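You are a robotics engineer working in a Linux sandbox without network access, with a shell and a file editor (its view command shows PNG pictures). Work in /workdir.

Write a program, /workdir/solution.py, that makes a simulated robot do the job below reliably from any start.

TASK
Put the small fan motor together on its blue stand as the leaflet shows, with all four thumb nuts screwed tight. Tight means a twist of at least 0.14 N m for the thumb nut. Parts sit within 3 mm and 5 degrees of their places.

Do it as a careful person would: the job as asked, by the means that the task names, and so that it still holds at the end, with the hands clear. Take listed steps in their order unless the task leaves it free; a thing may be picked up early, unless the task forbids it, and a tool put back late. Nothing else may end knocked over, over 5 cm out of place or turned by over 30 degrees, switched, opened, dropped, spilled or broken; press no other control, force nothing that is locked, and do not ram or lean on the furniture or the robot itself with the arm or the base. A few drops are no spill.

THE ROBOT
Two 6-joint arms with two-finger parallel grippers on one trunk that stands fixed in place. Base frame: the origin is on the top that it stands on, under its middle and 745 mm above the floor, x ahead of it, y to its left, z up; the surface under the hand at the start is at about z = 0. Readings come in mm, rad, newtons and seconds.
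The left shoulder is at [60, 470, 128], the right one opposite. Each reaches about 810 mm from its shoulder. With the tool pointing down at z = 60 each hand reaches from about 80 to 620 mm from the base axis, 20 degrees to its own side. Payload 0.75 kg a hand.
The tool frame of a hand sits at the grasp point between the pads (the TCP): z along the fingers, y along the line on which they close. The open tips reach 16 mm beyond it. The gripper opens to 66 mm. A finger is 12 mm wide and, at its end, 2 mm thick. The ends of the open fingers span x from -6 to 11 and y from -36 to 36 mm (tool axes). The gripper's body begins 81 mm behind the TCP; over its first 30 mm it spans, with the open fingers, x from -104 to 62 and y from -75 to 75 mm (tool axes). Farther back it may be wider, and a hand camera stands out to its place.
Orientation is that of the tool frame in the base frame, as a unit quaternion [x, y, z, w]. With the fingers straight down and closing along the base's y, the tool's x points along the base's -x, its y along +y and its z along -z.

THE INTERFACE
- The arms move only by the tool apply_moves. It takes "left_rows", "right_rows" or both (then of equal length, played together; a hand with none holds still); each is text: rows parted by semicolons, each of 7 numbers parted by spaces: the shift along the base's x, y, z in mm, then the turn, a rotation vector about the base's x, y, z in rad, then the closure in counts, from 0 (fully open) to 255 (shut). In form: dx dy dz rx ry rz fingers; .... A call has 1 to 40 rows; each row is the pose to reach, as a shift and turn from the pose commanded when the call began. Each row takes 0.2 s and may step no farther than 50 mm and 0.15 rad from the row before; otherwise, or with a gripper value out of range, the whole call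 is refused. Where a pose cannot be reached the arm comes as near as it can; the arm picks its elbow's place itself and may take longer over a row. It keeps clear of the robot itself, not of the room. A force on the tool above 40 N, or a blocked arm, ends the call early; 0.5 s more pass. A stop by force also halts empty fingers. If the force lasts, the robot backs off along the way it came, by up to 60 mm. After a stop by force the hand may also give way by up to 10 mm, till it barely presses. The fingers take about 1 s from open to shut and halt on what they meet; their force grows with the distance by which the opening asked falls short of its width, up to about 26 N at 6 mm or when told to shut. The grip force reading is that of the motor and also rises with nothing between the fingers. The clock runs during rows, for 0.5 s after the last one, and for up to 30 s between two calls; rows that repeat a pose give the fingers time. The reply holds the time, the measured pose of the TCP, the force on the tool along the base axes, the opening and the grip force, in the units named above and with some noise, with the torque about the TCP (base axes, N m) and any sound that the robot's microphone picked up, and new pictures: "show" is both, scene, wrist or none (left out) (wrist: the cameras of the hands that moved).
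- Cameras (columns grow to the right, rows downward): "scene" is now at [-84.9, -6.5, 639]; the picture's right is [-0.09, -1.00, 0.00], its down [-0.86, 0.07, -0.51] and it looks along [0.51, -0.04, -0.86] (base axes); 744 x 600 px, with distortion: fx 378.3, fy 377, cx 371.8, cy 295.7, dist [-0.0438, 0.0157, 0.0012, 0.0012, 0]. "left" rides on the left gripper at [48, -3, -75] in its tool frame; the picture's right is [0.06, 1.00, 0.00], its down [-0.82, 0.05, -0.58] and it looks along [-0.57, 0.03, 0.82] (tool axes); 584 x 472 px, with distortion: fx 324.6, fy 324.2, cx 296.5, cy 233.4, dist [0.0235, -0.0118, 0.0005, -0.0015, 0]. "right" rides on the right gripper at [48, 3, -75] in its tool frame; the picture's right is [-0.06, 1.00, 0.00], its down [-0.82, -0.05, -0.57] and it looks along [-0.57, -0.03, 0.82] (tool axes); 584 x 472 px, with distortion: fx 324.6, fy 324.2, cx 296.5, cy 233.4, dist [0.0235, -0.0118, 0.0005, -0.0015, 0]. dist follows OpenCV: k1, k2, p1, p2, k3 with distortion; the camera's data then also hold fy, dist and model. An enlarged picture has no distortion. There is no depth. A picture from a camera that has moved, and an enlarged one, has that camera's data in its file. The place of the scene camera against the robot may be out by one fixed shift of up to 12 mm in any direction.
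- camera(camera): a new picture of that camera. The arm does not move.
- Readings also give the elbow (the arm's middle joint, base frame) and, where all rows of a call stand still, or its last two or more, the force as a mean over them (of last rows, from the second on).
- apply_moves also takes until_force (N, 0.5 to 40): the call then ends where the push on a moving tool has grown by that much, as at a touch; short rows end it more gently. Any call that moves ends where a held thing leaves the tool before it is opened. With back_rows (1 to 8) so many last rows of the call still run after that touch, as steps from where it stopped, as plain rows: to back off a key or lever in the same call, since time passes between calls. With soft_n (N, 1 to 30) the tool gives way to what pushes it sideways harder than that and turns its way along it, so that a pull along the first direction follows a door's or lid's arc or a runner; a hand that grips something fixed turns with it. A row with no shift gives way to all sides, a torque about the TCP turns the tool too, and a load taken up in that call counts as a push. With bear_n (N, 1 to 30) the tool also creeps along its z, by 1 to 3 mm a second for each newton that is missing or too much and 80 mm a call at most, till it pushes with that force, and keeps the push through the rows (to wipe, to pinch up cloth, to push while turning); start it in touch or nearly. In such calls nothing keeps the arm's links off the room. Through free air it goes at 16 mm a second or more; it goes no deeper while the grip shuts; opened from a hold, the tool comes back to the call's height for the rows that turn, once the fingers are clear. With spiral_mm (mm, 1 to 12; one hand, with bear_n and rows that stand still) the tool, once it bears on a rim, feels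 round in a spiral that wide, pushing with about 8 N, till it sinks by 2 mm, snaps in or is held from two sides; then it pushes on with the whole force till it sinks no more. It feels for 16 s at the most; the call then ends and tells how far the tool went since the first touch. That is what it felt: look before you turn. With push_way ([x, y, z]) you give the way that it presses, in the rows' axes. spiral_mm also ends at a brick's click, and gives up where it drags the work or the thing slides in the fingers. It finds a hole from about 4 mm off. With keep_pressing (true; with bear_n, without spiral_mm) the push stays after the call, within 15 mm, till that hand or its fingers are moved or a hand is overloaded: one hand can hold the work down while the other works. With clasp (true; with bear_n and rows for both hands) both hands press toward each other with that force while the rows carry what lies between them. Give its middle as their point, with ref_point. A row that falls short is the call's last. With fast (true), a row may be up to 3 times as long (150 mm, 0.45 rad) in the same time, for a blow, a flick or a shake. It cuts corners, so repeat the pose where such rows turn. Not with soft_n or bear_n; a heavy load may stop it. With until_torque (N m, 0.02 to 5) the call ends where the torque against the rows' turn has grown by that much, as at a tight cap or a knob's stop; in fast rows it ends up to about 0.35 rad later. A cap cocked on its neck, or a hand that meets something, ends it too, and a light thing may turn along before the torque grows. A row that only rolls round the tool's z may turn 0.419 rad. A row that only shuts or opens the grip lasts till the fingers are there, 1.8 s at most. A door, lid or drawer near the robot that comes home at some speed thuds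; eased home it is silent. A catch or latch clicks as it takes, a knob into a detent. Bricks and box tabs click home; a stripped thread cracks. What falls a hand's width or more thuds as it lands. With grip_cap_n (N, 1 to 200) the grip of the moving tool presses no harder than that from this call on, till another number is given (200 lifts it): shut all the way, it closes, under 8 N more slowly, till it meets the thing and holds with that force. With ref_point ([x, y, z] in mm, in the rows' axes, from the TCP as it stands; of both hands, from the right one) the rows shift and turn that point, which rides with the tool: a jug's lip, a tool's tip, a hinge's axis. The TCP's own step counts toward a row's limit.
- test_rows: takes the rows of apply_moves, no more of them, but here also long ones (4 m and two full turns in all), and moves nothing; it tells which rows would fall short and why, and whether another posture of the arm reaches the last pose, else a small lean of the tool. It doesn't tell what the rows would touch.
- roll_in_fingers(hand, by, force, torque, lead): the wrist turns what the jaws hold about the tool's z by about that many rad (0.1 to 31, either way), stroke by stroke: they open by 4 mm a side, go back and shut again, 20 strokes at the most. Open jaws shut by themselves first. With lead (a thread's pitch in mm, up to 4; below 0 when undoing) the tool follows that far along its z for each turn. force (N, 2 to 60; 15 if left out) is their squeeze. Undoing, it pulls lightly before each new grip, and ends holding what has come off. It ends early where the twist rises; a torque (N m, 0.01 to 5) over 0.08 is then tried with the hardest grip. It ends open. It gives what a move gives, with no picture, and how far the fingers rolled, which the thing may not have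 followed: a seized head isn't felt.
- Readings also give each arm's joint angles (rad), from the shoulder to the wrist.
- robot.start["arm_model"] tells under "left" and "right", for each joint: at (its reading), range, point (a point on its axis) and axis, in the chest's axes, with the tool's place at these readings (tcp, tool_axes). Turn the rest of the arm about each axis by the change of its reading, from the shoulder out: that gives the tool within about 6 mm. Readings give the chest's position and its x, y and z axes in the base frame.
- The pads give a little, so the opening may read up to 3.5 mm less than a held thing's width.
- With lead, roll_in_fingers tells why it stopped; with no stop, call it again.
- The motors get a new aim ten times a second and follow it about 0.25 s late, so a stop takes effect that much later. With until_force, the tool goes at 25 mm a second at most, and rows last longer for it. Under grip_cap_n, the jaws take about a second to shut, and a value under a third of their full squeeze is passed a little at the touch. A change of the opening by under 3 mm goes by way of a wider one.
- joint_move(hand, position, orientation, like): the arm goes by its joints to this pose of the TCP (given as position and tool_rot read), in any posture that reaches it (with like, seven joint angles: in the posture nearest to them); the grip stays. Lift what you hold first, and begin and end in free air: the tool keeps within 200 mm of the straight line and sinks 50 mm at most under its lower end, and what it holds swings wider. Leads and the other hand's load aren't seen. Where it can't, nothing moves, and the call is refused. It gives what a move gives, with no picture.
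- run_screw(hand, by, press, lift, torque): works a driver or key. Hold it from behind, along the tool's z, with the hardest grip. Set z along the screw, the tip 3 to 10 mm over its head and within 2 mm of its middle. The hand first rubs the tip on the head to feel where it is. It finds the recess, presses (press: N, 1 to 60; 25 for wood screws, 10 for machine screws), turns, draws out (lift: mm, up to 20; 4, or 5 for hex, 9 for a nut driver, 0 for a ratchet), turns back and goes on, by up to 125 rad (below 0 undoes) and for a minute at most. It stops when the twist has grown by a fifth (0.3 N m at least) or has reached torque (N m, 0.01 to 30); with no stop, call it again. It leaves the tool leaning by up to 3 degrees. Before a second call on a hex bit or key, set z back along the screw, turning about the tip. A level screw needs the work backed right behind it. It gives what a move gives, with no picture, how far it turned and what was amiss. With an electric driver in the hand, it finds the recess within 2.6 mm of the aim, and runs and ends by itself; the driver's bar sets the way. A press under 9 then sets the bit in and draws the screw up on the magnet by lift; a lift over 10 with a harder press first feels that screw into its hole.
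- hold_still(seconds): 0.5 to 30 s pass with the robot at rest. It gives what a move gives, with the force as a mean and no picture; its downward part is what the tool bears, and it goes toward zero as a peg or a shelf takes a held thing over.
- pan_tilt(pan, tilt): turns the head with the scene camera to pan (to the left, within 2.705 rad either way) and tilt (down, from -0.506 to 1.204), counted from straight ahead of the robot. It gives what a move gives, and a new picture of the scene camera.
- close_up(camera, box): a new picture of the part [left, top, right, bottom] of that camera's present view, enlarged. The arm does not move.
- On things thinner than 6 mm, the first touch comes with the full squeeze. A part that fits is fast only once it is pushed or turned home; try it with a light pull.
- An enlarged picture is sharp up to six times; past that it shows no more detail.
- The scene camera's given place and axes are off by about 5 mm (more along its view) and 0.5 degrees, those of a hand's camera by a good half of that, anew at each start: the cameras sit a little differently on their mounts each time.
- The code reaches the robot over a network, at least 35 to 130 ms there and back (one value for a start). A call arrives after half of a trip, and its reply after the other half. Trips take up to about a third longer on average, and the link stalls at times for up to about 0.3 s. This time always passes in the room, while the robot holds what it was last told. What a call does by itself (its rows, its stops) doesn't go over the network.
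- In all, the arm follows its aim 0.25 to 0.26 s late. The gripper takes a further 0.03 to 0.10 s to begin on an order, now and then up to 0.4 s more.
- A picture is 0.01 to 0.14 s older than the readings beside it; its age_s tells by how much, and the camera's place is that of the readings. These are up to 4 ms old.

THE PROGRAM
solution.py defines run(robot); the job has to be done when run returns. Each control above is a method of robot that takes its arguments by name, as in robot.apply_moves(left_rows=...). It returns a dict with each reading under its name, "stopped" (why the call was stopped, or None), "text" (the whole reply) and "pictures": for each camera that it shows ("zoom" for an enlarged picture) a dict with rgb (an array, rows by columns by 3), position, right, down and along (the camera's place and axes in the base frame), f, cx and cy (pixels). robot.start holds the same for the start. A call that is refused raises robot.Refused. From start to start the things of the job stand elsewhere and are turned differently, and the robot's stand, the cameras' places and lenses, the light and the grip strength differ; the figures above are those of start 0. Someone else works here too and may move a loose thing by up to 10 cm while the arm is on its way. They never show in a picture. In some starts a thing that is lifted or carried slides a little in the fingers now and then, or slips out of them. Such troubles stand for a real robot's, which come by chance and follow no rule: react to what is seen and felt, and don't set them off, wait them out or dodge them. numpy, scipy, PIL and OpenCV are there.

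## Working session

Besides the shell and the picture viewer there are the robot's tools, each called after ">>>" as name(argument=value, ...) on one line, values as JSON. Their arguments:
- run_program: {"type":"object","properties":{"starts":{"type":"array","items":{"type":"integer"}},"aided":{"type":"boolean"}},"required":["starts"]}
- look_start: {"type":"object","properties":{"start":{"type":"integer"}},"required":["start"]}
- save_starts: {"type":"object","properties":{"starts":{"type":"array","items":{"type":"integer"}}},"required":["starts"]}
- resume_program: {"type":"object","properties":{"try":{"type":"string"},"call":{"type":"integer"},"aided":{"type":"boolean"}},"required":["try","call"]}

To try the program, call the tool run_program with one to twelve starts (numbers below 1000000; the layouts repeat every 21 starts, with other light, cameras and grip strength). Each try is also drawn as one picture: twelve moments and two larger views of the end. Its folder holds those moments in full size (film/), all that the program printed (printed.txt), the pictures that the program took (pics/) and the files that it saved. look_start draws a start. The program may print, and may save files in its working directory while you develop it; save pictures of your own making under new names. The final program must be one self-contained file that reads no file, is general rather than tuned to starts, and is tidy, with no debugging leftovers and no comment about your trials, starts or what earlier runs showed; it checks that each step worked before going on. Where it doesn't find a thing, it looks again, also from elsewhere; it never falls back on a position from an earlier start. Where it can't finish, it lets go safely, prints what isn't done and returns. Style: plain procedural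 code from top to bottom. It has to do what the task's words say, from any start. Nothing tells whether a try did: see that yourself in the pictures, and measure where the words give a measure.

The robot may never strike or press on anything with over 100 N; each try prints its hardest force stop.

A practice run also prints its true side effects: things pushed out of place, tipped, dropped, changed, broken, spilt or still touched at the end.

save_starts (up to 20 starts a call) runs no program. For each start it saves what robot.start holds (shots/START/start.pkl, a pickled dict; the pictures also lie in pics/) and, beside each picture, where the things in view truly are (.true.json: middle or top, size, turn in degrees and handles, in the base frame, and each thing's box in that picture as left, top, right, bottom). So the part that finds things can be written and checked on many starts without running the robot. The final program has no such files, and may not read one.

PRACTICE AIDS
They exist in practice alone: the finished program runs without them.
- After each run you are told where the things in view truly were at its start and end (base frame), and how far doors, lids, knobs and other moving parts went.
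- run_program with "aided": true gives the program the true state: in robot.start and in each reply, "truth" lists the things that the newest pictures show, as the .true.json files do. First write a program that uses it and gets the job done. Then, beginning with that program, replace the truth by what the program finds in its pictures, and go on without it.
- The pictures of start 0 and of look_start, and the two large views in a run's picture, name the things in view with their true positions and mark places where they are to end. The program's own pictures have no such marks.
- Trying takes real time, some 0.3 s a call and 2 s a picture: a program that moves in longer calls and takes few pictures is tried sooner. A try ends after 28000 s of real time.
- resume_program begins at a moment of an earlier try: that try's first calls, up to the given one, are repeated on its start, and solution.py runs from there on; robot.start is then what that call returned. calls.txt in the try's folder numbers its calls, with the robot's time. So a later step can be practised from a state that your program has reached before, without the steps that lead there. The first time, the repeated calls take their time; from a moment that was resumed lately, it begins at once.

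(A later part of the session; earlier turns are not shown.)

```bash
cd /workdir && wc -l src/*.py dev/z.py && cat src/p_survey.py src/y_run.py dev/z.py
```

```text
   77 src/a_base.py
  120 src/b_shapes.py
   93 src/c_parts.py
  163 src/d_fit.py
   37 src/e_kin.py
  217 src/f_arm.py
   79 src/g_look.py
  121 src/h_room.py
  161 src/i_plan.py
   66 src/j_know.py
   76 src/k_motor.py
  115 src/l_pick.py
   68 src/m_put.py
  102 src/n_nut.py
  242 src/p_survey.py
   91 src/y_run.py
   47 dev/z.py
 1875 total
# ---------------------------------------------------------------- surveying the table

# The things in the order in which they are looked for, and how wide a patch of colour each makes.
PATCHES = {"stator": 50, "cover": 80, "bell": 56, "holder": 30, "nut": 20, "bush": 14, "spacer": 14, "rotor": 28, "ring": 26}
WORK_AREA = np.array(list(itertools.product((45, 660), (-440, 520), (0, 40))), float)


def scene_mosaic(cell):
    """One sharp view of the whole work area, put together from enlarged pictures of the scene camera."""
    lens, f = cell["scene"], 1700.0
    size = np.array(lens["rgb"].shape[1::-1])
    corners = project(lens, WORK_AREA)
    low, high = corners.min(0).clip(1), np.minimum(corners.max(0), size - 1)
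    tile = size * lens["f"] / f
    c = (lens["c"] - low) * f / lens["f"]
    rgb = np.zeros((*((high - low) * f / lens["f"]).astype(int)[::-1], 3), np.uint8)
    for corner in itertools.product(*[np.linspace(a, b - t, int((b - a) / t / 0.95) + 1) for a, b, t in zip(low, high, tile)]):
        picture = ask(cell, "close_up", camera="scene", box=np.r_[corner, corner + tile].tolist())["pictures"]["zoom"]
        k = f / picture["f"]
        M = np.array([[k, 0, c[0] - k * picture["cx"]], [0, k, c[1] - k * picture["cy"]]])
        cv2.warpAffine(np.ascontiguousarray(picture["rgb"]), M, rgb.shape[1::-1], rgb, borderMode=cv2.BORDER_TRANSPARENT)
    return {"rgb": rgb, "f": f, "c": c, "pose": lens["pose"], "screens": [], "height doubt": 1.5}


def cropped(view, point, radius):
    half = view["f"] * radius / carry(inv(view["pose"]), point)[2]
    size = np.array(view["rgb"].shape[1::-1])
    low = np.clip(project(view, point) - half, 0, size - 32).astype(int)
    high = np.clip(project(view, point) + half, low + 32, size).astype(int)
    rgb = view["rgb"][low[1]:high[1], low[0]:high[0]]
    return {"rgb": rgb, "image": smoothed(rgb), "c": view["c"] - low, **{key: view[key] for key in ("f", "pose", "screens", "height doubt")}}


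def colour_chart(view):
    """The view at about a pixel a mm, with masks of where it has each thing's colour, judged against the wood."""
    shrink = view["f"] / norm(at_height(view, np.divide(view["rgb"].shape[1::-1], 2), 0) - view["pose"][:3, 3])
    rgb = cv2.resize(view["rgb"], None, fx=1 / shrink, fy=1 / shrink, interpolation=cv2.INTER_AREA)
    r, g, b = cv2.split(np.log(smoothed(rgb) + 4))
    wood = (r > g) & (g > b + 0.15) & (g < b + 0.6)
    red, yellow, light = (v - np.median(v[wood] if wood.any() else v) for v in (r - g, g - b, g))
    grey, copper = yellow < -0.15, (red > 0.22) & (yellow > 0.45 * red) & (yellow < 2 * red)
    chart = {"rgb": rgb, "f": view["f"] / shrink, "c": (view["c"] + 0.5) / shrink - 0.5, "pose": view["pose"],
            "stand": (yellow < -0.33) & (red < -0.22), "leaflet": grey & (light > 0), "strange": np.hypot(red, yellow) > 0.14,
            "stator": copper, "bush": copper, "cover": grey & (light < -0.35), "bell": grey, "rotor": yellow < -0.12,
            "ring": yellow < -0.07, "nut": (yellow > 0.4) & (yellow > 2.2 * red), "spacer": (red > 0.35) & (yellow < 0.3 * red),
            "holder": (red > 0.07) & (red < 0.3) & (yellow < 2 * red)}
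    floor = at_height(chart, np.dstack(np.meshgrid(np.r_[2:r.shape[1]:4], np.r_[2:r.shape[0]:4])), 20)[..., :2]
    free = ((floor > WORK_AREA[0, :2]) & (floor < WORK_AREA[-1, :2])).all(2)
    chart["free"] = cv2.resize(np.uint8(free), r.shape[::-1], interpolation=cv2.INTER_NEAREST)
    for at in SHOULDER.values():
        blot(chart, OWN_DOTS[np.linalg.norm(OWN_DOTS - at, axis=1) < 200])
    return chart


def blot(chart, points):
    """Marks what a thing covers in the chart as accounted for."""
    points = points[carry(inv(chart["pose"]), points)[:, 2] > 20]
    if len(points):
        hull = cv2.convexHull(project(chart, points).astype(np.int32))
        cv2.fillConvexPoly(chart["free"], hull, 0)
        cv2.polylines(chart["free"], [hull], True, 0, 3)


def opened(mask, size):
    return cv2.morphologyEx(np.uint8(mask), cv2.MORPH_OPEN, np.ones((size, size), np.uint8))


def patches(chart, kind, size, most):
    """The pixels at which there are patches of a thing's colour and about its size, the clearest first."""
    too_large = cv2.dilate(opened(chart[kind], int(1.6 * size)), np.ones((size, size), np.uint8))
    mask = np.float32(chart[kind] * chart["free"] * (1 - 0.8 * too_large))
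    heat, pixels = cv2.blur(mask, (size, size)) - cv2.blur(mask, (2 * size, 2 * size)), []
    while len(pixels) < most and heat.max() > 0.05:
        pixels.append(cv2.minMaxLoc(heat)[3])
        cv2.circle(heat, pixels[-1], int(0.85 * size), 0, -1)
    return pixels


def stands_out(chart, kind, T):
    """By how much more of a thing's outline than of its surroundings has the thing's colour."""
    inside = np.zeros_like(chart["free"])
    points = DOTS[kind][DOTS[kind][:, 2] < 50]
    cv2.fillConvexPoly(inside, cv2.convexHull(project(chart, carry(T, points)).astype(np.int32)), 1)
    around = (cv2.dilate(inside, np.ones((13, 13), np.uint8)) - inside) * chart["free"]
    return chart[kind][inside > 0].sum() / (inside.sum() + 1) - chart[kind][around > 0].sum() / (around.sum() + 1)


def spot(cell, view, chart, kind, count):
    """Up to so many things of a kind that a view shows."""
    found, size = [], PATCHES[kind]
    for pixel in patches(chart, kind, size, count + 6):
        if sum(thing["agreement"] > SURE for thing in found) < count:
            point, doubt = at_height(chart, pixel, 22), 36 if kind == "rotor" else 6 + size / 4
            T, agreement = recognise(cell, kind, cropped(view, point, 1.3 * extent(kind) + 2 * doubt), point, doubt, 0.65)
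            found.append({"kind": kind, "pose": T, "agreement": agreement * (stands_out(chart, kind, T) > 0.1)})
            found = [a for a in found if not any(b["agreement"] > a["agreement"] and apart(a, b) < 0.7 * size for b in found)]
    found = sorted((thing for thing in found if thing["agreement"] > LIKELY), key=lambda thing: -thing["agreement"])[:count]
    for thing in found:
        blot(chart, carry(thing["pose"], DOTS[kind]))
    return found


def find_stand(cell, view, chart):
    """Finds the stand and its board. That they stand level on the table corrects the scene camera's place."""
    guesses = []
    for pixel in patches(chart, "stand", 120, 3):
        point = at_height(chart, pixel, BOARD_TOP + 16) - 16 * EZ
        near = cropped(view, point + 50 * EZ, 150)
        guesses += [(*slide(STAND, frame(point, rot(turn * DEG * EZ)), near, 40, 5), near) for turn in range(-90, 90, 6)]
    T, agreement = max((fit(STAND, T, [near], belief(T, 20, 0.2), COARSE)
                        for T, _, near in sorted(guesses, key=lambda guess: -guess[1])[:3]),
                       key=lambda found: found[1], default=(None, 0))
    if agreement < LIKELY:
        raise RuntimeError("the stand is not in sight")
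    cell["stand"] = levelled(T)
    view["pose"] = chart["pose"] = cell["scene"]["pose"] = cell["stand"] @ inv(T) @ view["pose"]
    whole = {**chart, "image": smoothed(chart["rgb"]), "screens": []}
    guesses = [slide(BOARD, cell["stand"] @ frame(R=rot(turn * DEG * EZ)), whole, 60)[0] for turn in (0, 90)]
    cell["board"] = levelled(max((fit(BOARD, T, [whole], belief(levelled(T), (20, 20, 0.01), (1e-4, 1e-4, 0.1)), COARSE)
                                  for T in guesses), key=lambda found: found[1])[0])


def leaflet_dots(chart):
    """Points on the leaflet, which leans back from the lower edge of the largest white patch."""
    count, labels, stats, _ = cv2.connectedComponentsWithStats(
        cv2.morphologyEx(chart["leaflet"] * chart["free"], cv2.MORPH_CLOSE, np.ones((3, 3), np.uint8)))
    if count < 2 or stats[1:, cv2.CC_STAT_WIDTH].max() < 150:
        return np.zeros((0, 3))
    white = labels == 1 + np.argmax(stats[1:, cv2.CC_STAT_WIDTH])
    columns = np.flatnonzero(white.any(0))
    edge = at_height(chart, np.column_stack([columns, len(white) - np.argmax(white[::-1, columns], 0)]), 0)
    lines = [(a, unit(np.cross(EZ, b - a))) for a, b in zip(edge[::5], edge[len(edge) // 2::5])]
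    foot = max((edge[np.abs((edge - a) @ back) < 3] for a, back in lines), key=len)
    along, middle = unit(foot[-1] - foot[0]), (foot[-1] + foot[0]) / 2
    return np.array([middle + s * along + z * (EZ + 0.52 * np.cross(EZ, along))
                     for s in np.linspace(-212, 212, 31) for z in np.linspace(0, 265, 20)])


def heap_dots(chart):
    """Points over whatever else lies about, taken to be a heap that rises from its edge."""
    depth = cv2.distanceTransform(opened(chart["strange"] * chart["free"], 24), cv2.DIST_L2, 3)
    pixels = 8 * np.argwhere(depth[::8, ::8] > 0)
    heights = np.minimum(8 + 0.9 * depth[pixels[:, 0], pixels[:, 1]], 100)
    points = at_height(chart, pixels[:, ::-1], heights[:, None])
    return points[cKDTree(OWN_DOTS).query(points)[0] > 60]


def lacking(cell, kind):
    """How many things of a kind are neither on the motor nor known to lie somewhere."""
    known = sum(thing["kind"] == kind for thing in cell["fitted"] + cell["loose"])
    return max(1, sum(step["kind"] == kind for step in STEPS)) - known


def gather(cell, view, chart, kinds):
    """Adds the lacking things that a view shows to the loose ones."""
    for points in [cell["leaflet"]] + [carry(thing["pose"], DOTS[thing["kind"]]) for thing in cell["loose"]]:
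        blot(chart, points)
    for kind in kinds:
        cell["loose"] += spot(cell, behind_motor(cell, view), chart, kind, lacking(cell, kind))


def blot_motor(cell, chart):
    points = motor_dots({**cell, "fitted": cell["fitted"] + [cell["begun"]] * bool(cell["begun"])})
    blot(chart, points[(points[:, 2] > 26) & (points[:, 2] < 50)])
    blot(chart, points[points[:, 2] > 40])
    chart["free"] &= 1 - cv2.dilate(opened(chart["stand"], 5), np.ones((5, 5), np.uint8))


def follow_stand(cell):
    """Measures anew where the stand is, as it is loose. Gives the view of the motor."""
    S, begun = cell["stand"], cell["begun"]
    view = enlarged(cell, "scene", cell["scene"], carry(S, 65 * EZ), 110)
    screens = placed_solids(SHAPES[begun["kind"]], home(cell, begun)) if begun else []
    T, agreement = track(motor_shape(cell), S, {**view, "screens": screens}, belief(S, (20, 20, 0.02), (1e-4, 1e-4, 0.2)), 40)
    draw(cell, view, motor_shape(cell), T, "stand")  # DEV
    log(cell, "STAND %.2f" % agreement, (T - S)[:3, 3], "%.1f" % (heading(T) / DEG))  # DEV
    if agreement > LIKELY:
        cell["stand"] = levelled(T)
    return view


def check_begun(cell, view):
    """Looks whether the part that was last brought to the motor is home, or is stuck on the way."""
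    step = cell["begun"]
    kind, seen = step["kind"], (frame(), 0.0)
    view = behind_motor(cell, view)
    for z in np.arange(step["seat"], step["mouths"][0] + 3, 2.5):
        T = home(cell, step, z)
        found = fit(SHAPES[kind], T, [view], belief(T, (0.15, 0.15, 1), 0.01), COARSE[3:])
        seen = found if found[1] > seen[1] + 0.03 else seen
    T, agreement = seen
    z = T[2, 3] - BOARD_TOP
    draw(cell, view, SHAPES[kind], T, "check")  # DEV
    log(cell, "CHECK", kind, "%.2f" % agreement, (T - home(cell, step))[:3, 3], "lean %.1f" % (lean(T) / DEG), "lacking", lacking(cell, kind))  # DEV
    if agreement < 0.38:
        cell["begun"] = None
    elif z < step["seat"] + 2 and (kind != "nut" or step in cell["tight"]):
        cell["fitted"].append(step)
        cell["begun"] = None
    else:
        cell["loose"].append({"kind": kind, "pose": T, "on motor": True})


def survey(cell):
    """Finds with the scene camera where everything is. What it can't see is taken to lie where it lay."""
    view = scene_mosaic(cell)
    chart = colour_chart(view)
    if "stand" not in cell:
        find_stand(cell, view, chart)
    motor_view = follow_stand(cell)
    earlier, cell["loose"] = [thing for thing in cell["loose"] if not thing.get("on motor")], []
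    if cell["begun"]:
        check_begun(cell, motor_view)
    if any(step["kind"] == "rotor" for step in cell["fitted"]):
        see_shaft(cell, motor_view)
    check_empty(cell, motor_view)  # DEV
    blot_motor(cell, chart)
    cell["leaflet"] = leaflet_dots(chart)
    gather(cell, view, chart, PATCHES)
    blot(chart, motor_dots(cell))
    cell["heaps"] = heap_dots(chart)
    for thing in earlier:
        if lacking(cell, thing["kind"]) and all(apart(thing, other) > 15 for other in cell["loose"]):
            cell["loose"].append({**thing, "unseen": True})
    log_survey(cell, chart)  # DEV


def search(cell, kind):
    """Looks with the hands' cameras for a part that the scene camera doesn't show, first round the motor."""
    spots = [cell["stand"][:3, 3] + step for step in ((90, 40, 0), (90, -40, 0))]
    for point in spots + [np.array([x, y, 0.0]) for y in (330, 130, -100, -300) for x in (450, 220)]:
        hand = "left" if point[1] > cell["stand"][1, 3] else "right"
        watch(cell, hand, point, distance=240)
        view = look(cell, hand, point, 300)
        chart = colour_chart(view)
        blot_motor(cell, chart)
        gather(cell, view, chart, [kind])
        if any(thing["kind"] == kind for thing in cell["loose"]):
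            return
    raise RuntimeError("no %s is to be found" % kind)


# ---------------------------------------------------------------- the job

def new_cell(robot):
    cell = {"robot": robot, "reading": dict(robot.start), "fitted": [], "loose": [], "failed grips": [],
            "begun": None, "tight": [], "shaft": np.zeros(2)}
    for hand in SIDE:
        cell[hand] = new_arm(cell, hand)
    for hand in SIDE:
        jump(cell, hand, angles_for(cell, hand, parking_pose(hand)))
        cell[hand]["parked"] = True
    cell["scene"] = make_view(ask(cell, "pan_tilt", pan=0.0, tilt=0.8)["pictures"]["scene"])
    return cell


def calibrate(cell, hand):
    for turn, distance, tilt in ((0, 260, 20), (-0.8, 210, 30), (0.8, 210, 30), (0, 190, 10)):
        watch(cell, hand, carry(cell["stand"], 50 * EZ), turn, distance, tilt)
        sight_stand(cell, hand, 30)


def next_steps(cell):
    """The step that is due; the nuts may go on in any order."""
    steps = [step for step in STEPS if step not in cell["fitted"]]
    return steps if steps and steps[0]["kind"] == "nut" else steps[:1]


def free_hands(cell):
    """Sets down what a hand still holds and takes both arms out of the way."""
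    for hand in SIDE:
        if still_holds(cell, hand):
            rise(cell, hand)
            see_held(cell, hand)
            set_down(cell, hand, plan_relay(cell, hand, next_steps(cell)))
        elif cell[hand]["holds"] or cell[hand]["width"] < opening(cell, hand) - 2:
            let_go(cell, hand)
        park(cell, hand)


def do_step(cell, steps):
    """Fetches a part and puts it on, or first to a spot from which it can be taken better."""
    kind = steps[0]["kind"]
    if not any(thing["kind"] == kind for thing in cell["loose"]):
        search(cell, kind)
    things = [thing for thing in cell["loose"] if thing["kind"] == kind]
    things = [thing for thing in things if thing.get("on motor")] or [thing for thing in things if not thing.get("unseen")] or things
    if kind == "nut" and things[0].get("on motor"):
        cell["loose"] = [thing for thing in cell["loose"] if thing is not things[0]]
        return resume_nut(cell, cell["begun"], things[0]["pose"][2, 3] - BOARD_TOP)
    options = place_options(cell, steps)
    plan = plan_pick(cell, things, options)
    thing = plan.get("thing", things[0])
    hand = plan.get("hand", "left" if centre(thing)[1] > 0 else "right")
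    for _ in SIDE:
        inspect(cell, hand, thing)
        plan = plan_pick(cell, [thing], options)
        if plan["cost"] == np.inf:
            raise RuntimeError("no hand can take the %s" % kind)
        if plan["hand"] == hand:
            break
        hand = plan["hand"]
    log(cell, "PLAN", kind, {key: plan[key] for key in ("hand", "tilt", "width", "direct")}, "turn %.0f cost %.0f" % (plan["turn"] / DEG, plan["cost"]))  # DEV
    park(cell, OTHER[hand])
    pick(cell, plan)
    place = plan_place(cell, hand, steps) if plan["direct"] else None
    if place:
        put_on(cell, hand, *place)
    else:
        set_down(cell, hand, plan_relay(cell, hand, steps))


def run(robot):
    cell = new_cell(robot)
    survey(cell)
    for hand in SIDE:
        calibrate(cell, hand)
    tries = [0] * (len(STEPS) + 1)
    while next_steps(cell) and tries[len(cell["fitted"])] < 8:
        try:
            tries[len(cell["fitted"])] += 1
            free_hands(cell)
            survey(cell)
            if len(cell["fitted"]) >= STOP: break  # DEV
            if next_steps(cell):
                do_step(cell, next_steps(cell))
        except (RuntimeError, robot.Refused) as trouble:
            log(cell, "TROUBLE", trouble, where_raised())  # DEV
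            print("Setback:", trouble)
    free_hands(cell)
    undone = [step["kind"] for step in STEPS if step not in cell["fitted"]]
    print("Not done: " + ", ".join(undone) if undone else "The motor is together and its four nuts are tight.")
    print(" " * 3000)  # DEV
import os,pickle,time
np.set_printoptions(precision=1,suppress=True,linewidth=220)
KIND={'bronze bush':'bush','felt oil ring':'ring','copper wound stator':'stator','rotor':'rotor','shaft spacer':'spacer','end bell':'bell','round vented cover':'cover','thumb nut':'nut'}
def log(cell,*a): print('%6.1f'%cell['reading']['time'],*a,flush=True)
def truth_world(cell,T,first):
    S=[t for t in T if 'stand' in t['name']][0]['centre']
    if first:
        cell['stand']=frame([S[0],S[1],9]);cell['board']=frame([S[0]+10,S[1],9]);cell['leaflet']=cell['heaps']=np.zeros((0,3))
        for t in T:
            if 'leaflet' in t['name']:
                cell['leaflet']=carry(frame([*t['centre'][:2],0],rot((t['yaw']+90)*DEG*EZ)),[(-96+z*.52,y,z) for y in np.linspace(-210,210,29) for z in np.linspace(0,265,20)])
    cell['loose']=[{'kind':'holder','pose':frame(carry(cell['board'],[75,-140,0])),'misses':[]}]
    for t in T:
        if t['name'] in KIND and (np.abs(np.subtract(t['centre'][:2],S[:2])).max()>32):
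            k=KIND[t['name']];c=np.array(t['centre']);d=c-cell['board'][:3,3];out=np.sign(d[0])*EX if abs(abs(d[0])-135)<abs(abs(d[1])-310) else np.sign(d[1])*EY
            R=rot(np.cross(EZ,out)*t['tilt']*DEG)@rot((t['yaw']*DEG if PARTS[k]['fold'] else 0)*EZ)
            if t['tilt']>60: R=rot(t['yaw']*DEG*EZ)@rot(t['tilt']*DEG*EY)
            cell['loose'].append({'kind':k,'pose':frame(c-R[:,2]*PARTS[k]['height']/2,R),'misses':[]})
import traceback
STOP=99;NP=[0]
def draw(cell,view,shape,T,name):
    k=1.3;im=cv2.resize(view['rgb'][:,:,::-1],None,fx=k,fy=k,interpolation=cv2.INTER_CUBIC);P,t,w=seen_edges(shape,T,view)
    for (u,v) in project(view,carry(T,P)): cv2.circle(im,(int(round((u+.5)*k-.5)),int(round((v+.5)*k-.5))),1,(0,255,0),-1)
    os.makedirs('d',exist_ok=True);cv2.imwrite('d/%06.1f_%s.jpg'%(cell['reading']['time'],name),im)
    pickle.dump(({k:v for k,v in view.items() if k in('f','c','pose','screens','tool','height doubt')},cv2.imencode('.webp',view['rgb'],[cv2.IMWRITE_WEBP_QUALITY,95])[1],T),open('d/%06.1f_%s.pkl'%(cell['reading']['time'],name),'wb'))
def where(cell,hand):
    arm=cell[hand];T=inv(arm['drift']@cell['stand'])@tool_pose(cell,hand)@arm['grip']
    return '%s %s F %s'%(T[:3,3],T[:2,2]/DEG,cell['reading'][hand+'_wrist_force'])
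MAXT=4
def where_raised():
    global STOP
    NP[0]+=1
    if NP[0]>=MAXT: STOP=0
    return '>'.join(f.name for f in traceback.extract_tb(__import__('sys').exc_info()[2])[1:])
def log_survey(cell,ch):
    if 'reading' not in cell: cell['chart']=ch;return
    cv2.imwrite('d/%06.1f_survey.jpg'%cell['reading']['time'],(ch['rgb'][:,:,::-1]*(.6+.4*ch['free'][...,None])).astype(np.uint8))
    log(cell,'SURVEY fitted',len(cell['fitted']),'cpu %.0f'%time.process_time(),' '.join('%s%s(%.0f,%.0f%s)%.0f'%(t['kind'][:3],'?'*bool(t.get('unseen')),*centre(t)[:2],',L%.0f'%(lean(t['pose'])/DEG) if lean(t['pose'])>.1 else '',100*t.get('agreement',0)) for t in cell['loose']),'lacking',[k for k in PATCHES if lacking(cell,k)])
    pickle.dump({k:v for k,v in cell.items() if k not in('robot','reading','scene','left','right')},open('d/%06.1f_cell.pkl'%cell['reading']['time'],'wb'))
_ask=ask
def ask(cell,control,**a):
    r=_ask(cell,control,**a)
    for l in r['text'].split('\n'):
        if 'sound' in l.lower() or 'heard' in l.lower(): log(cell,'SOUND',l[:150])
    return r
def check_empty(cell,view):
    if view and next_steps(cell) and not cell['begun']: print('  EMPTY',end='');check_begun({**cell,'begun':next_steps(cell)[0],'fitted':list(cell['fitted']),'loose':[],'reading':{'time':cell['reading']['time']+.1}},view)
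```

```bash
cd /workdir && cat src/a_base.py src/j_know.py src/k_motor.py src/l_pick.py
```

```text
"""Puts the small fan motor together on its stand. Lengths are in mm and angles in rad."""
import itertools

import cv2
import numpy as np
from scipy.optimize import least_squares
from scipy.spatial import cKDTree
from scipy.spatial.transform import Rotation

DEG = np.pi / 180
EX, EY, EZ = np.eye(3)


# ---------------------------------------------------------------- poses (4 x 4 matrices)

def norm(v):
    return float(np.linalg.norm(v))


def unit(v):
    return v / (np.linalg.norm(v, axis=-1, keepdims=True) + 1e-12)


def wrap(angle, period=2 * np.pi):
    return (angle + period / 2) % period - period / 2


def rot(vector):
    return cv2.Rodrigues(np.array(vector, float))[0]


def rotvec(R):
    return Rotation.from_matrix(R[:3, :3]).as_rotvec()


def frame(p=(0, 0, 0), R=np.eye(3)):
    T = np.eye(4)
    T[:3, :3], T[:3, 3] = R, p
    return T


def inv(T):
    return frame(-T[:3, :3].T @ T[:3, 3], T[:3, :3].T)


def carry(T, points):
    return np.asarray(points, float) @ T[:3, :3].T + T[:3, 3]


def shifted(T, step):
    return frame(step) @ T


def turned(T, vector, about):
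    R = rot(vector)
    return frame(about - R @ about, R) @ T


def swing(a, b):
    """The shortest rotation vector that takes direction a to direction b."""
    axis = np.cross(a, b)
    return unit(axis) * np.arctan2(norm(axis), a @ b)


def lean(T):
    return float(np.arccos(np.clip(T[2, 2], -1, 1)))


def heading(T):
    R = rot(swing(T[:3, 2], EZ)) @ T[:3, :3]
    return float(np.arctan2(R[1, 0], R[0, 0]))


def between(A, B, share):
    return frame(A[:3, 3] + share * (B[:3, 3] - A[:3, 3]), rot(share * rotvec(B @ inv(A))) @ A[:3, :3])


# ---------------------------------------------------------------- recognising a loose part

# The other leans, in degrees, at which a part can come to rest, and how many headings to try for each.
RESTS = {"bush": ((45, 8), (90, 16)), "ring": ((38, 8), (90, 12)), "spacer": ((50, 8), (90, 12)),
         "nut": ((73, 16), (180, 1)), "rotor": ((97, 40),), "stator": ((14, 4),), "bell": ((11, 4), (180, 1)),
         "cover": ((10, 4),), "holder": ()}
SURE, LIKELY = 0.52, 0.42


def middle_of(kind):
    return DOTS[kind][:, 2].max() / 2 * EZ


def extent(kind):
    return np.linalg.norm(DOTS[kind] - middle_of(kind), axis=1).max()


def centre(thing):
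    return carry(thing["pose"], middle_of(thing["kind"]))


def apart(a, b):
    return norm(centre(a) - centre(b))


def laid(cell, kind, R, view, point):
    """The pose with the given axes that rests on the floor, with its middle on the line of sight to a point."""
    eye, T = view["pose"][:3, 3], frame(point - R @ middle_of(kind), R)
    for _ in range(2):
        P = carry(T, DOTS[kind])
        T = shifted(T, (point - eye) * (floor_at(cell, P, -2) - P[:, 2]).max() / (point - eye)[2])
    return T


def tidied(kind, T):
    """The same pose in its plainest form: level if nearly so, and a round part's x in the plane of its lean."""
    middle, R = carry(T, middle_of(kind)), T[:3, :3]
    if kind in ("bush", "ring", "spacer", "stator") and R[2, 2] < 0:
        R = R @ rot(np.pi * EX)
    if kind not in ("stator", "bell", "cover"):
        angle = lean(R) * (lean(R) > (3 if kind == "rotor" else 14) * DEG)
        R = rot(np.arctan2(R[1, 2], R[0, 2]) * (angle > 0) * EZ) @ rot(angle * EY)
    return frame(middle - R @ middle_of(kind), R)


def recognise(cell, kind, view, point, doubt, enough=0.75):
    """Finds how a part lies near a point, trying it upright first. Gives its pose and the agreement."""
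    scale = view["f"] / norm(point - view["pose"][:3, 3])
    shrink = int(np.clip(scale * np.ptp(DOTS[kind], axis=0).mean() / 28, 1, 8))
    reaches = [reach for reach in COARSE if reach <= 2 + 3 * shrink]
    spins = np.arange(6 if kind in ("stator", "bell", "cover") else 1) * 15 * DEG
    best = (frame(point), 0.0)
    for rests in (((0, 1),), RESTS[kind]):
        guesses = [slide(SHAPES[kind], laid(cell, kind, rot(way * EZ) @ rot(angle * DEG * EY) @ rot(spin * EZ), view, point),
                         view, doubt, shrink)
                   for angle, count in rests for way in np.arange(count) * 2 * np.pi / count for spin in spins
                   if angle != 90 or way < np.pi]
        for T, _ in sorted(guesses, key=lambda guess: -guess[1])[:4]:
            T = laid(cell, kind, T[:3, :3], view, carry(T, middle_of(kind)))
            expected = belief(T, (5, 5, view["height doubt"]), 0.003 if kind == "rotor" and lean(T) < 1 else 0.2, carry(T, middle_of(kind)))
            best = max(best, fit(SHAPES[kind], T, [view], expected, reaches), key=lambda found: found[1])
        if best[1] > enough:
            break
    return tidied(kind, best[0]), best[1]


# ---------------------------------------------------------------- seeing the motor and what a hand holds

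SHAFT_END = rod(4, -30, 0.7, bevel=1, step=0.7, rims=(0, 1))
PADS = np.array([TIP[0], 0, 12])


def motor_shape(cell, rotor=True):
    """The stand with the parts that are on it. The rotor has too much play to do more than hide things."""
    shapes = {**SHAPES, "rotor": solid_only(SHAPES["rotor"]) if rotor else join()}
    return join(STAND, *[moved(shapes[step["kind"]], (*step["at"], step["seat"])) for step in cell["fitted"]])


def behind_motor(cell, view, drift=np.eye(4), rotor=True):
    return {**view, "screens": view["screens"] + placed_solids(motor_shape(cell, rotor), drift @ cell["stand"])}


def track(shape, T, view, expected, doubt):
    """Fits a shape that is most likely at a pose but may be so many mm away."""
    near, far = (fit(shape, guess, [view], expected, COARSE) for guess in (T, slide(shape, T, view, doubt, 3)[0]))
    return far if far[1] > near[1] + 0.03 else near


def see_shaft(cell, view, drift=np.eye(4)):
    """Notes how far the top of the rotor's shaft leans from the motor's axis."""
    T = drift @ cell["stand"] @ frame((*cell["shaft"], SHAFT_TOP))
    view = behind_motor(cell, view, drift, rotor=False)
    if not hidden(T[None, :3, 3], view["pose"][:3, 3], view["screens"])[0]:
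        T, agreement = track(SHAFT_END, T, view, belief(T, (1.5, 1.5, 0.05), 0.001), 4)
        draw(cell, view, SHAFT_END, T, "shaft")  # DEV
        log(cell, "shaft %.2f" % agreement, (inv(drift @ cell["stand"]) @ T)[:3, 3])  # DEV
        if agreement > 0.45:
            cell["shaft"] = (inv(drift @ cell["stand"]) @ T)[:2, 3].clip(-5, 5)


def see_motor(cell, hand, shaft):
    """Notes by what drift the motor, as the hand's camera now sees it, differs from where it stands."""
    arm = cell[hand]
    S = arm["drift"] @ cell["stand"]
    view = look(cell, hand, carry(S, 75 * EZ), 85)
    view["screens"] += placed_solids(SHAPES[arm["holds"]], view["tool"] @ arm["grip"])
    T, agreement = track(motor_shape(cell), S, view, belief(S, 2, (0.003, 0.003, 0.02), carry(S, 60 * EZ)), 6)
    draw(cell, view, motor_shape(cell), T, "motor")  # DEV
    log(cell, "motor %.2f" % agreement, carry(inv(cell["stand"]) @ T, 100 * EZ) - 100 * EZ, rotvec(T @ inv(cell["stand"])) / DEG)  # DEV
    if agreement > 0.45:
        arm["drift"] = T @ inv(cell["stand"])
        if shaft:
            see_shaft(cell, view, arm["drift"])


def still_holds(cell, hand):
    return cell[hand]["holds"] and abs(opening(cell, hand) - PARTS[cell[hand]["holds"]]["shut"]) < 2.5


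def see_held(cell, hand):
    """Measures how the held part sits in the fingers, where it may have slid or swung."""
    arm, tool = cell[hand], tool_pose(cell, hand)
    kind, T, pads = arm["holds"], tool @ arm["grip"], carry(tool, PADS)
    if not still_holds(cell, hand):
        raise RuntimeError("the %s is not properly in the fingers" % kind)
    shape, give = SHAPES[kind], 0.002 if extent(kind) < 20 else 0.02
    free = look(cell, hand, carry(T, middle_of(kind)), extent(kind) + 7)
    view = behind_motor(cell, free, arm["drift"])
    slid, *swung = (slide(shape, turned(T, 0.12 * k * tool[:3, 1], pads), view, 7, 4) for k in (0, -1, 1, -2, 2, -3, 3))
    swung = max(swung, key=lambda guess: guess[1])
    found = []
    for guess, swinging, handicap in ((T, give, 0), (slid[0], give, 0.01), (slid[0], 0.2, 0.06), (swung[0], 0.2, 0.06)):
        U, agreement = fit(shape, guess, [view], belief(T, (1.5, 0.3, 1.5), (give, swinging, give), pads, tool[:3, :3]), COARSE[2:])
        share = len(seen_edges(shape, U, view)[0]) / (len(seen_edges(shape, U, free)[0]) + 1)
        found.append((agreement * share - handicap, U))
    merit, T = max(found, key=lambda each: each[0])
    draw(cell, view, shape, T, "held")  # DEV
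    log(cell, "held", kind, "w", opening(cell, hand), "%.2f %.2f %.2f %.2f" % tuple(a for a, _ in found), carry(inv(tool) @ T @ inv(arm["grip"]), PADS) - PADS, rotvec(inv(tool) @ T @ inv(arm["grip"])) / DEG)  # DEV
    if merit > 0.3:
        arm["grip"] = inv(tool) @ T


# ---------------------------------------------------------------- taking a part and setting it down

def inspect(cell, hand, thing):
    """Makes sure from close by that a thing is still there, and measures how it lies."""
    kind, point = thing["kind"], centre(thing)
    watch(cell, hand, point)
    view = behind_motor(cell, look(cell, hand, point, extent(kind) + 22))
    T, agreement = fit(SHAPES[kind], thing["pose"], [view], belief(thing["pose"], 3, 0.1, point), COARSE)
    if not thing.get("on motor"):
        T, agreement = recognise(cell, kind, view, point, 18)
    draw(cell, view, SHAPES[kind], T, "inspect")  # DEV
    log(cell, "inspect", kind, "%.2f" % agreement, point, carry(T, middle_of(kind)) - point, "lean %.0f" % (lean(T) / DEG))  # DEV
    if agreement < LIKELY:
        cell["loose"] = [other for other in cell["loose"] if other is not thing]
        raise RuntimeError("the %s is not where it was seen" % kind)
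    thing["seen"], off = T, carry(T, middle_of(kind)) - point
    T = shifted(T, -off * (norm(off[:2]) < 4))
    P = carry(T, DOTS[kind])
    thing["pose"] = T if thing.get("on motor") else shifted(T, (floor_at(cell, P, -2) - P[:, 2]).max() * EZ)


def see_lying(cell, hand, kind, T, doubt):
    """The pose of a part that lies within so many mm of where it was last seen."""
    middle = carry(T, middle_of(kind))
    view = behind_motor(cell, look(cell, hand, middle, extent(kind) + 4 + doubt))
    seen, agreement = track(SHAPES[kind], T, view, belief(T, doubt / 3, 0.002 if extent(kind) < 20 else 0.02, middle), doubt)
    draw(cell, view, SHAPES[kind], seen, "lying")  # DEV
    log(cell, "lying", kind, "%.2f" % agreement, carry(seen, middle_of(kind)) - middle, rotvec(seen @ inv(T)) / DEG)  # DEV
    if agreement < 0.33:
        raise RuntimeError("the %s has moved" % kind)
    return seen


def reach_round(cell, plan):
    """Brings the open fingers down on both sides of a part. Gives the part's pose."""
    hand, kind, T = plan["hand"], plan["thing"]["kind"], plan["thing"]["seen"]
    part = PARTS[kind]
    pads = frame((part["tips"] + 4) * EZ)
    held, above = inv(plan["grasp"]) @ pads, min(20, part["height"] - part["tips"] + 4)
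    aligned = kind in ("stator", "bell") or lean(T) > 14 * DEG
    travel(cell, hand, shifted(T @ plan["grasp"], 35 * EZ), plan["width"])
    T = see_lying(cell, hand, kind, T, 10)
    for tries in range(4):
        poise(cell, hand, held, T @ pads, above, tries == 0)
        T = see_lying(cell, hand, kind, T, 4)
        goal, across = T @ pads, (T @ plan["grasp"])[:3, 1]
        low, high = (on_arc(cell, hand, read_angles(cell, hand), held, goal[2, 3] + z)[1] for z in (0, above / 3))
        stray = ((low - high)[:2, 3] @ across[:2]) * across * [1, 1, 0] * (plan["width"] < part["shut"] + 12)
        steady(cell, hand, held, shifted(goal, stray), 0.7, aligned)
        if stroke(cell, hand, held, goal[2, 3]) > 1.3:
            stroke(cell, hand, held, goal[2, 3] - 2)
        T = see_lying(cell, hand, kind, T, 4)
        off = (inv(tool_pose(cell, hand)) @ T @ pads - held)[:3, 3]
        depth = (T @ pads)[2, 3] - height_of(cell, hand, held)
        log(cell, "at grasp", off, "depth %.1f" % depth)  # DEV
        if np.hypot(off[0], off[2]) < (1.6 + 0.4 * tries) * (1 + (extent(kind) > 20)):
            return T
    raise RuntimeError("the fingers don't get round the %s" % kind)


def squared(kind, grip):
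    """A grip as the closing pads leave it: in their middle, and with the part's sides along them."""
    middle = carry(grip, (PARTS[kind]["tips"] + 4) * EZ)
    side = unit(EY - grip[1, 2] * grip[:3, 2])
    if kind in ("stator", "bell"):
        side = max((sign * grip[:3, k] for sign in (1, -1) for k in (0, 1)), key=lambda way: way[1])
    return shifted(turned(grip, swing(side, EY), middle), -middle[1] * EY)


def pick(cell, plan):
    hand, kind = plan["hand"], plan["thing"]["kind"]
    arm = cell[hand]
    cell["failed grips"].append(plan["thing"]["pose"] @ plan["grasp"])
    T = reach_round(cell, plan)
    arm["grip"], arm["drift"] = squared(kind, inv(tool_pose(cell, hand)) @ T), frame()
    set_fingers(cell, hand, 0)
    log(cell, "shut", opening(cell, hand), cell["reading"][hand + "_finger_force"])  # DEV
    if abs(opening(cell, hand) - PARTS[kind]["shut"]) > 2:
        raise RuntimeError("the fingers closed to %.1f mm on the %s" % (opening(cell, hand), kind))
    arm["holds"], cell["loose"] = kind, [thing for thing in cell["loose"] if thing is not plan["thing"]]
    rise(cell, hand)
    see_held(cell, hand)
    cell["failed grips"].pop()


def rise(cell, hand):
    """Goes slowly straight up, at the motor till the fingers and what they hold are above it."""
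    T = tool_pose(cell, hand)
    lowest = min(carry(T, TIP)[2], height_of(cell, hand, cell[hand]["grip"]) if cell[hand]["holds"] else np.inf)
    over_motor = norm((carry(T, TIP) - cell["stand"][:3, 3])[:2]) < 55
    glide(cell, hand, shifted(T, max(30, over_motor * (motor_dots(cell)[:, 2].max() + 12 - lowest)) * EZ), 7)


def let_go(cell, hand):
    """Takes the load off the arm, opens the fingers a little and rises."""
    play(cell, hand, [resting_aim(cell, hand, read_angles(cell, hand))] * 2)
    cell[hand]["holds"] = None
    if cell[hand]["width"] < opening(cell, hand) - 2:
        set_fingers(cell, hand, opening(cell, hand) + 7, 3)
    rise(cell, hand)


def set_down(cell, hand, T):
    """Stands the held part on a free spot, feeling for the floor."""
    arm = cell[hand]
    travel(cell, hand, shifted(T, 30 * EZ) @ inv(arm["grip"]))
    see_held(cell, hand)
    poise(cell, hand, arm["grip"], T, 8, True)
    for depth in (4, 8, 12):
        if stroke(cell, hand, arm["grip"], T[2, 3] - depth) > 2.5:
            break
    log(cell, "set down", depth, height_of(cell, hand, arm["grip"]) - T[2, 3])  # DEV
    let_go(cell, hand)
```

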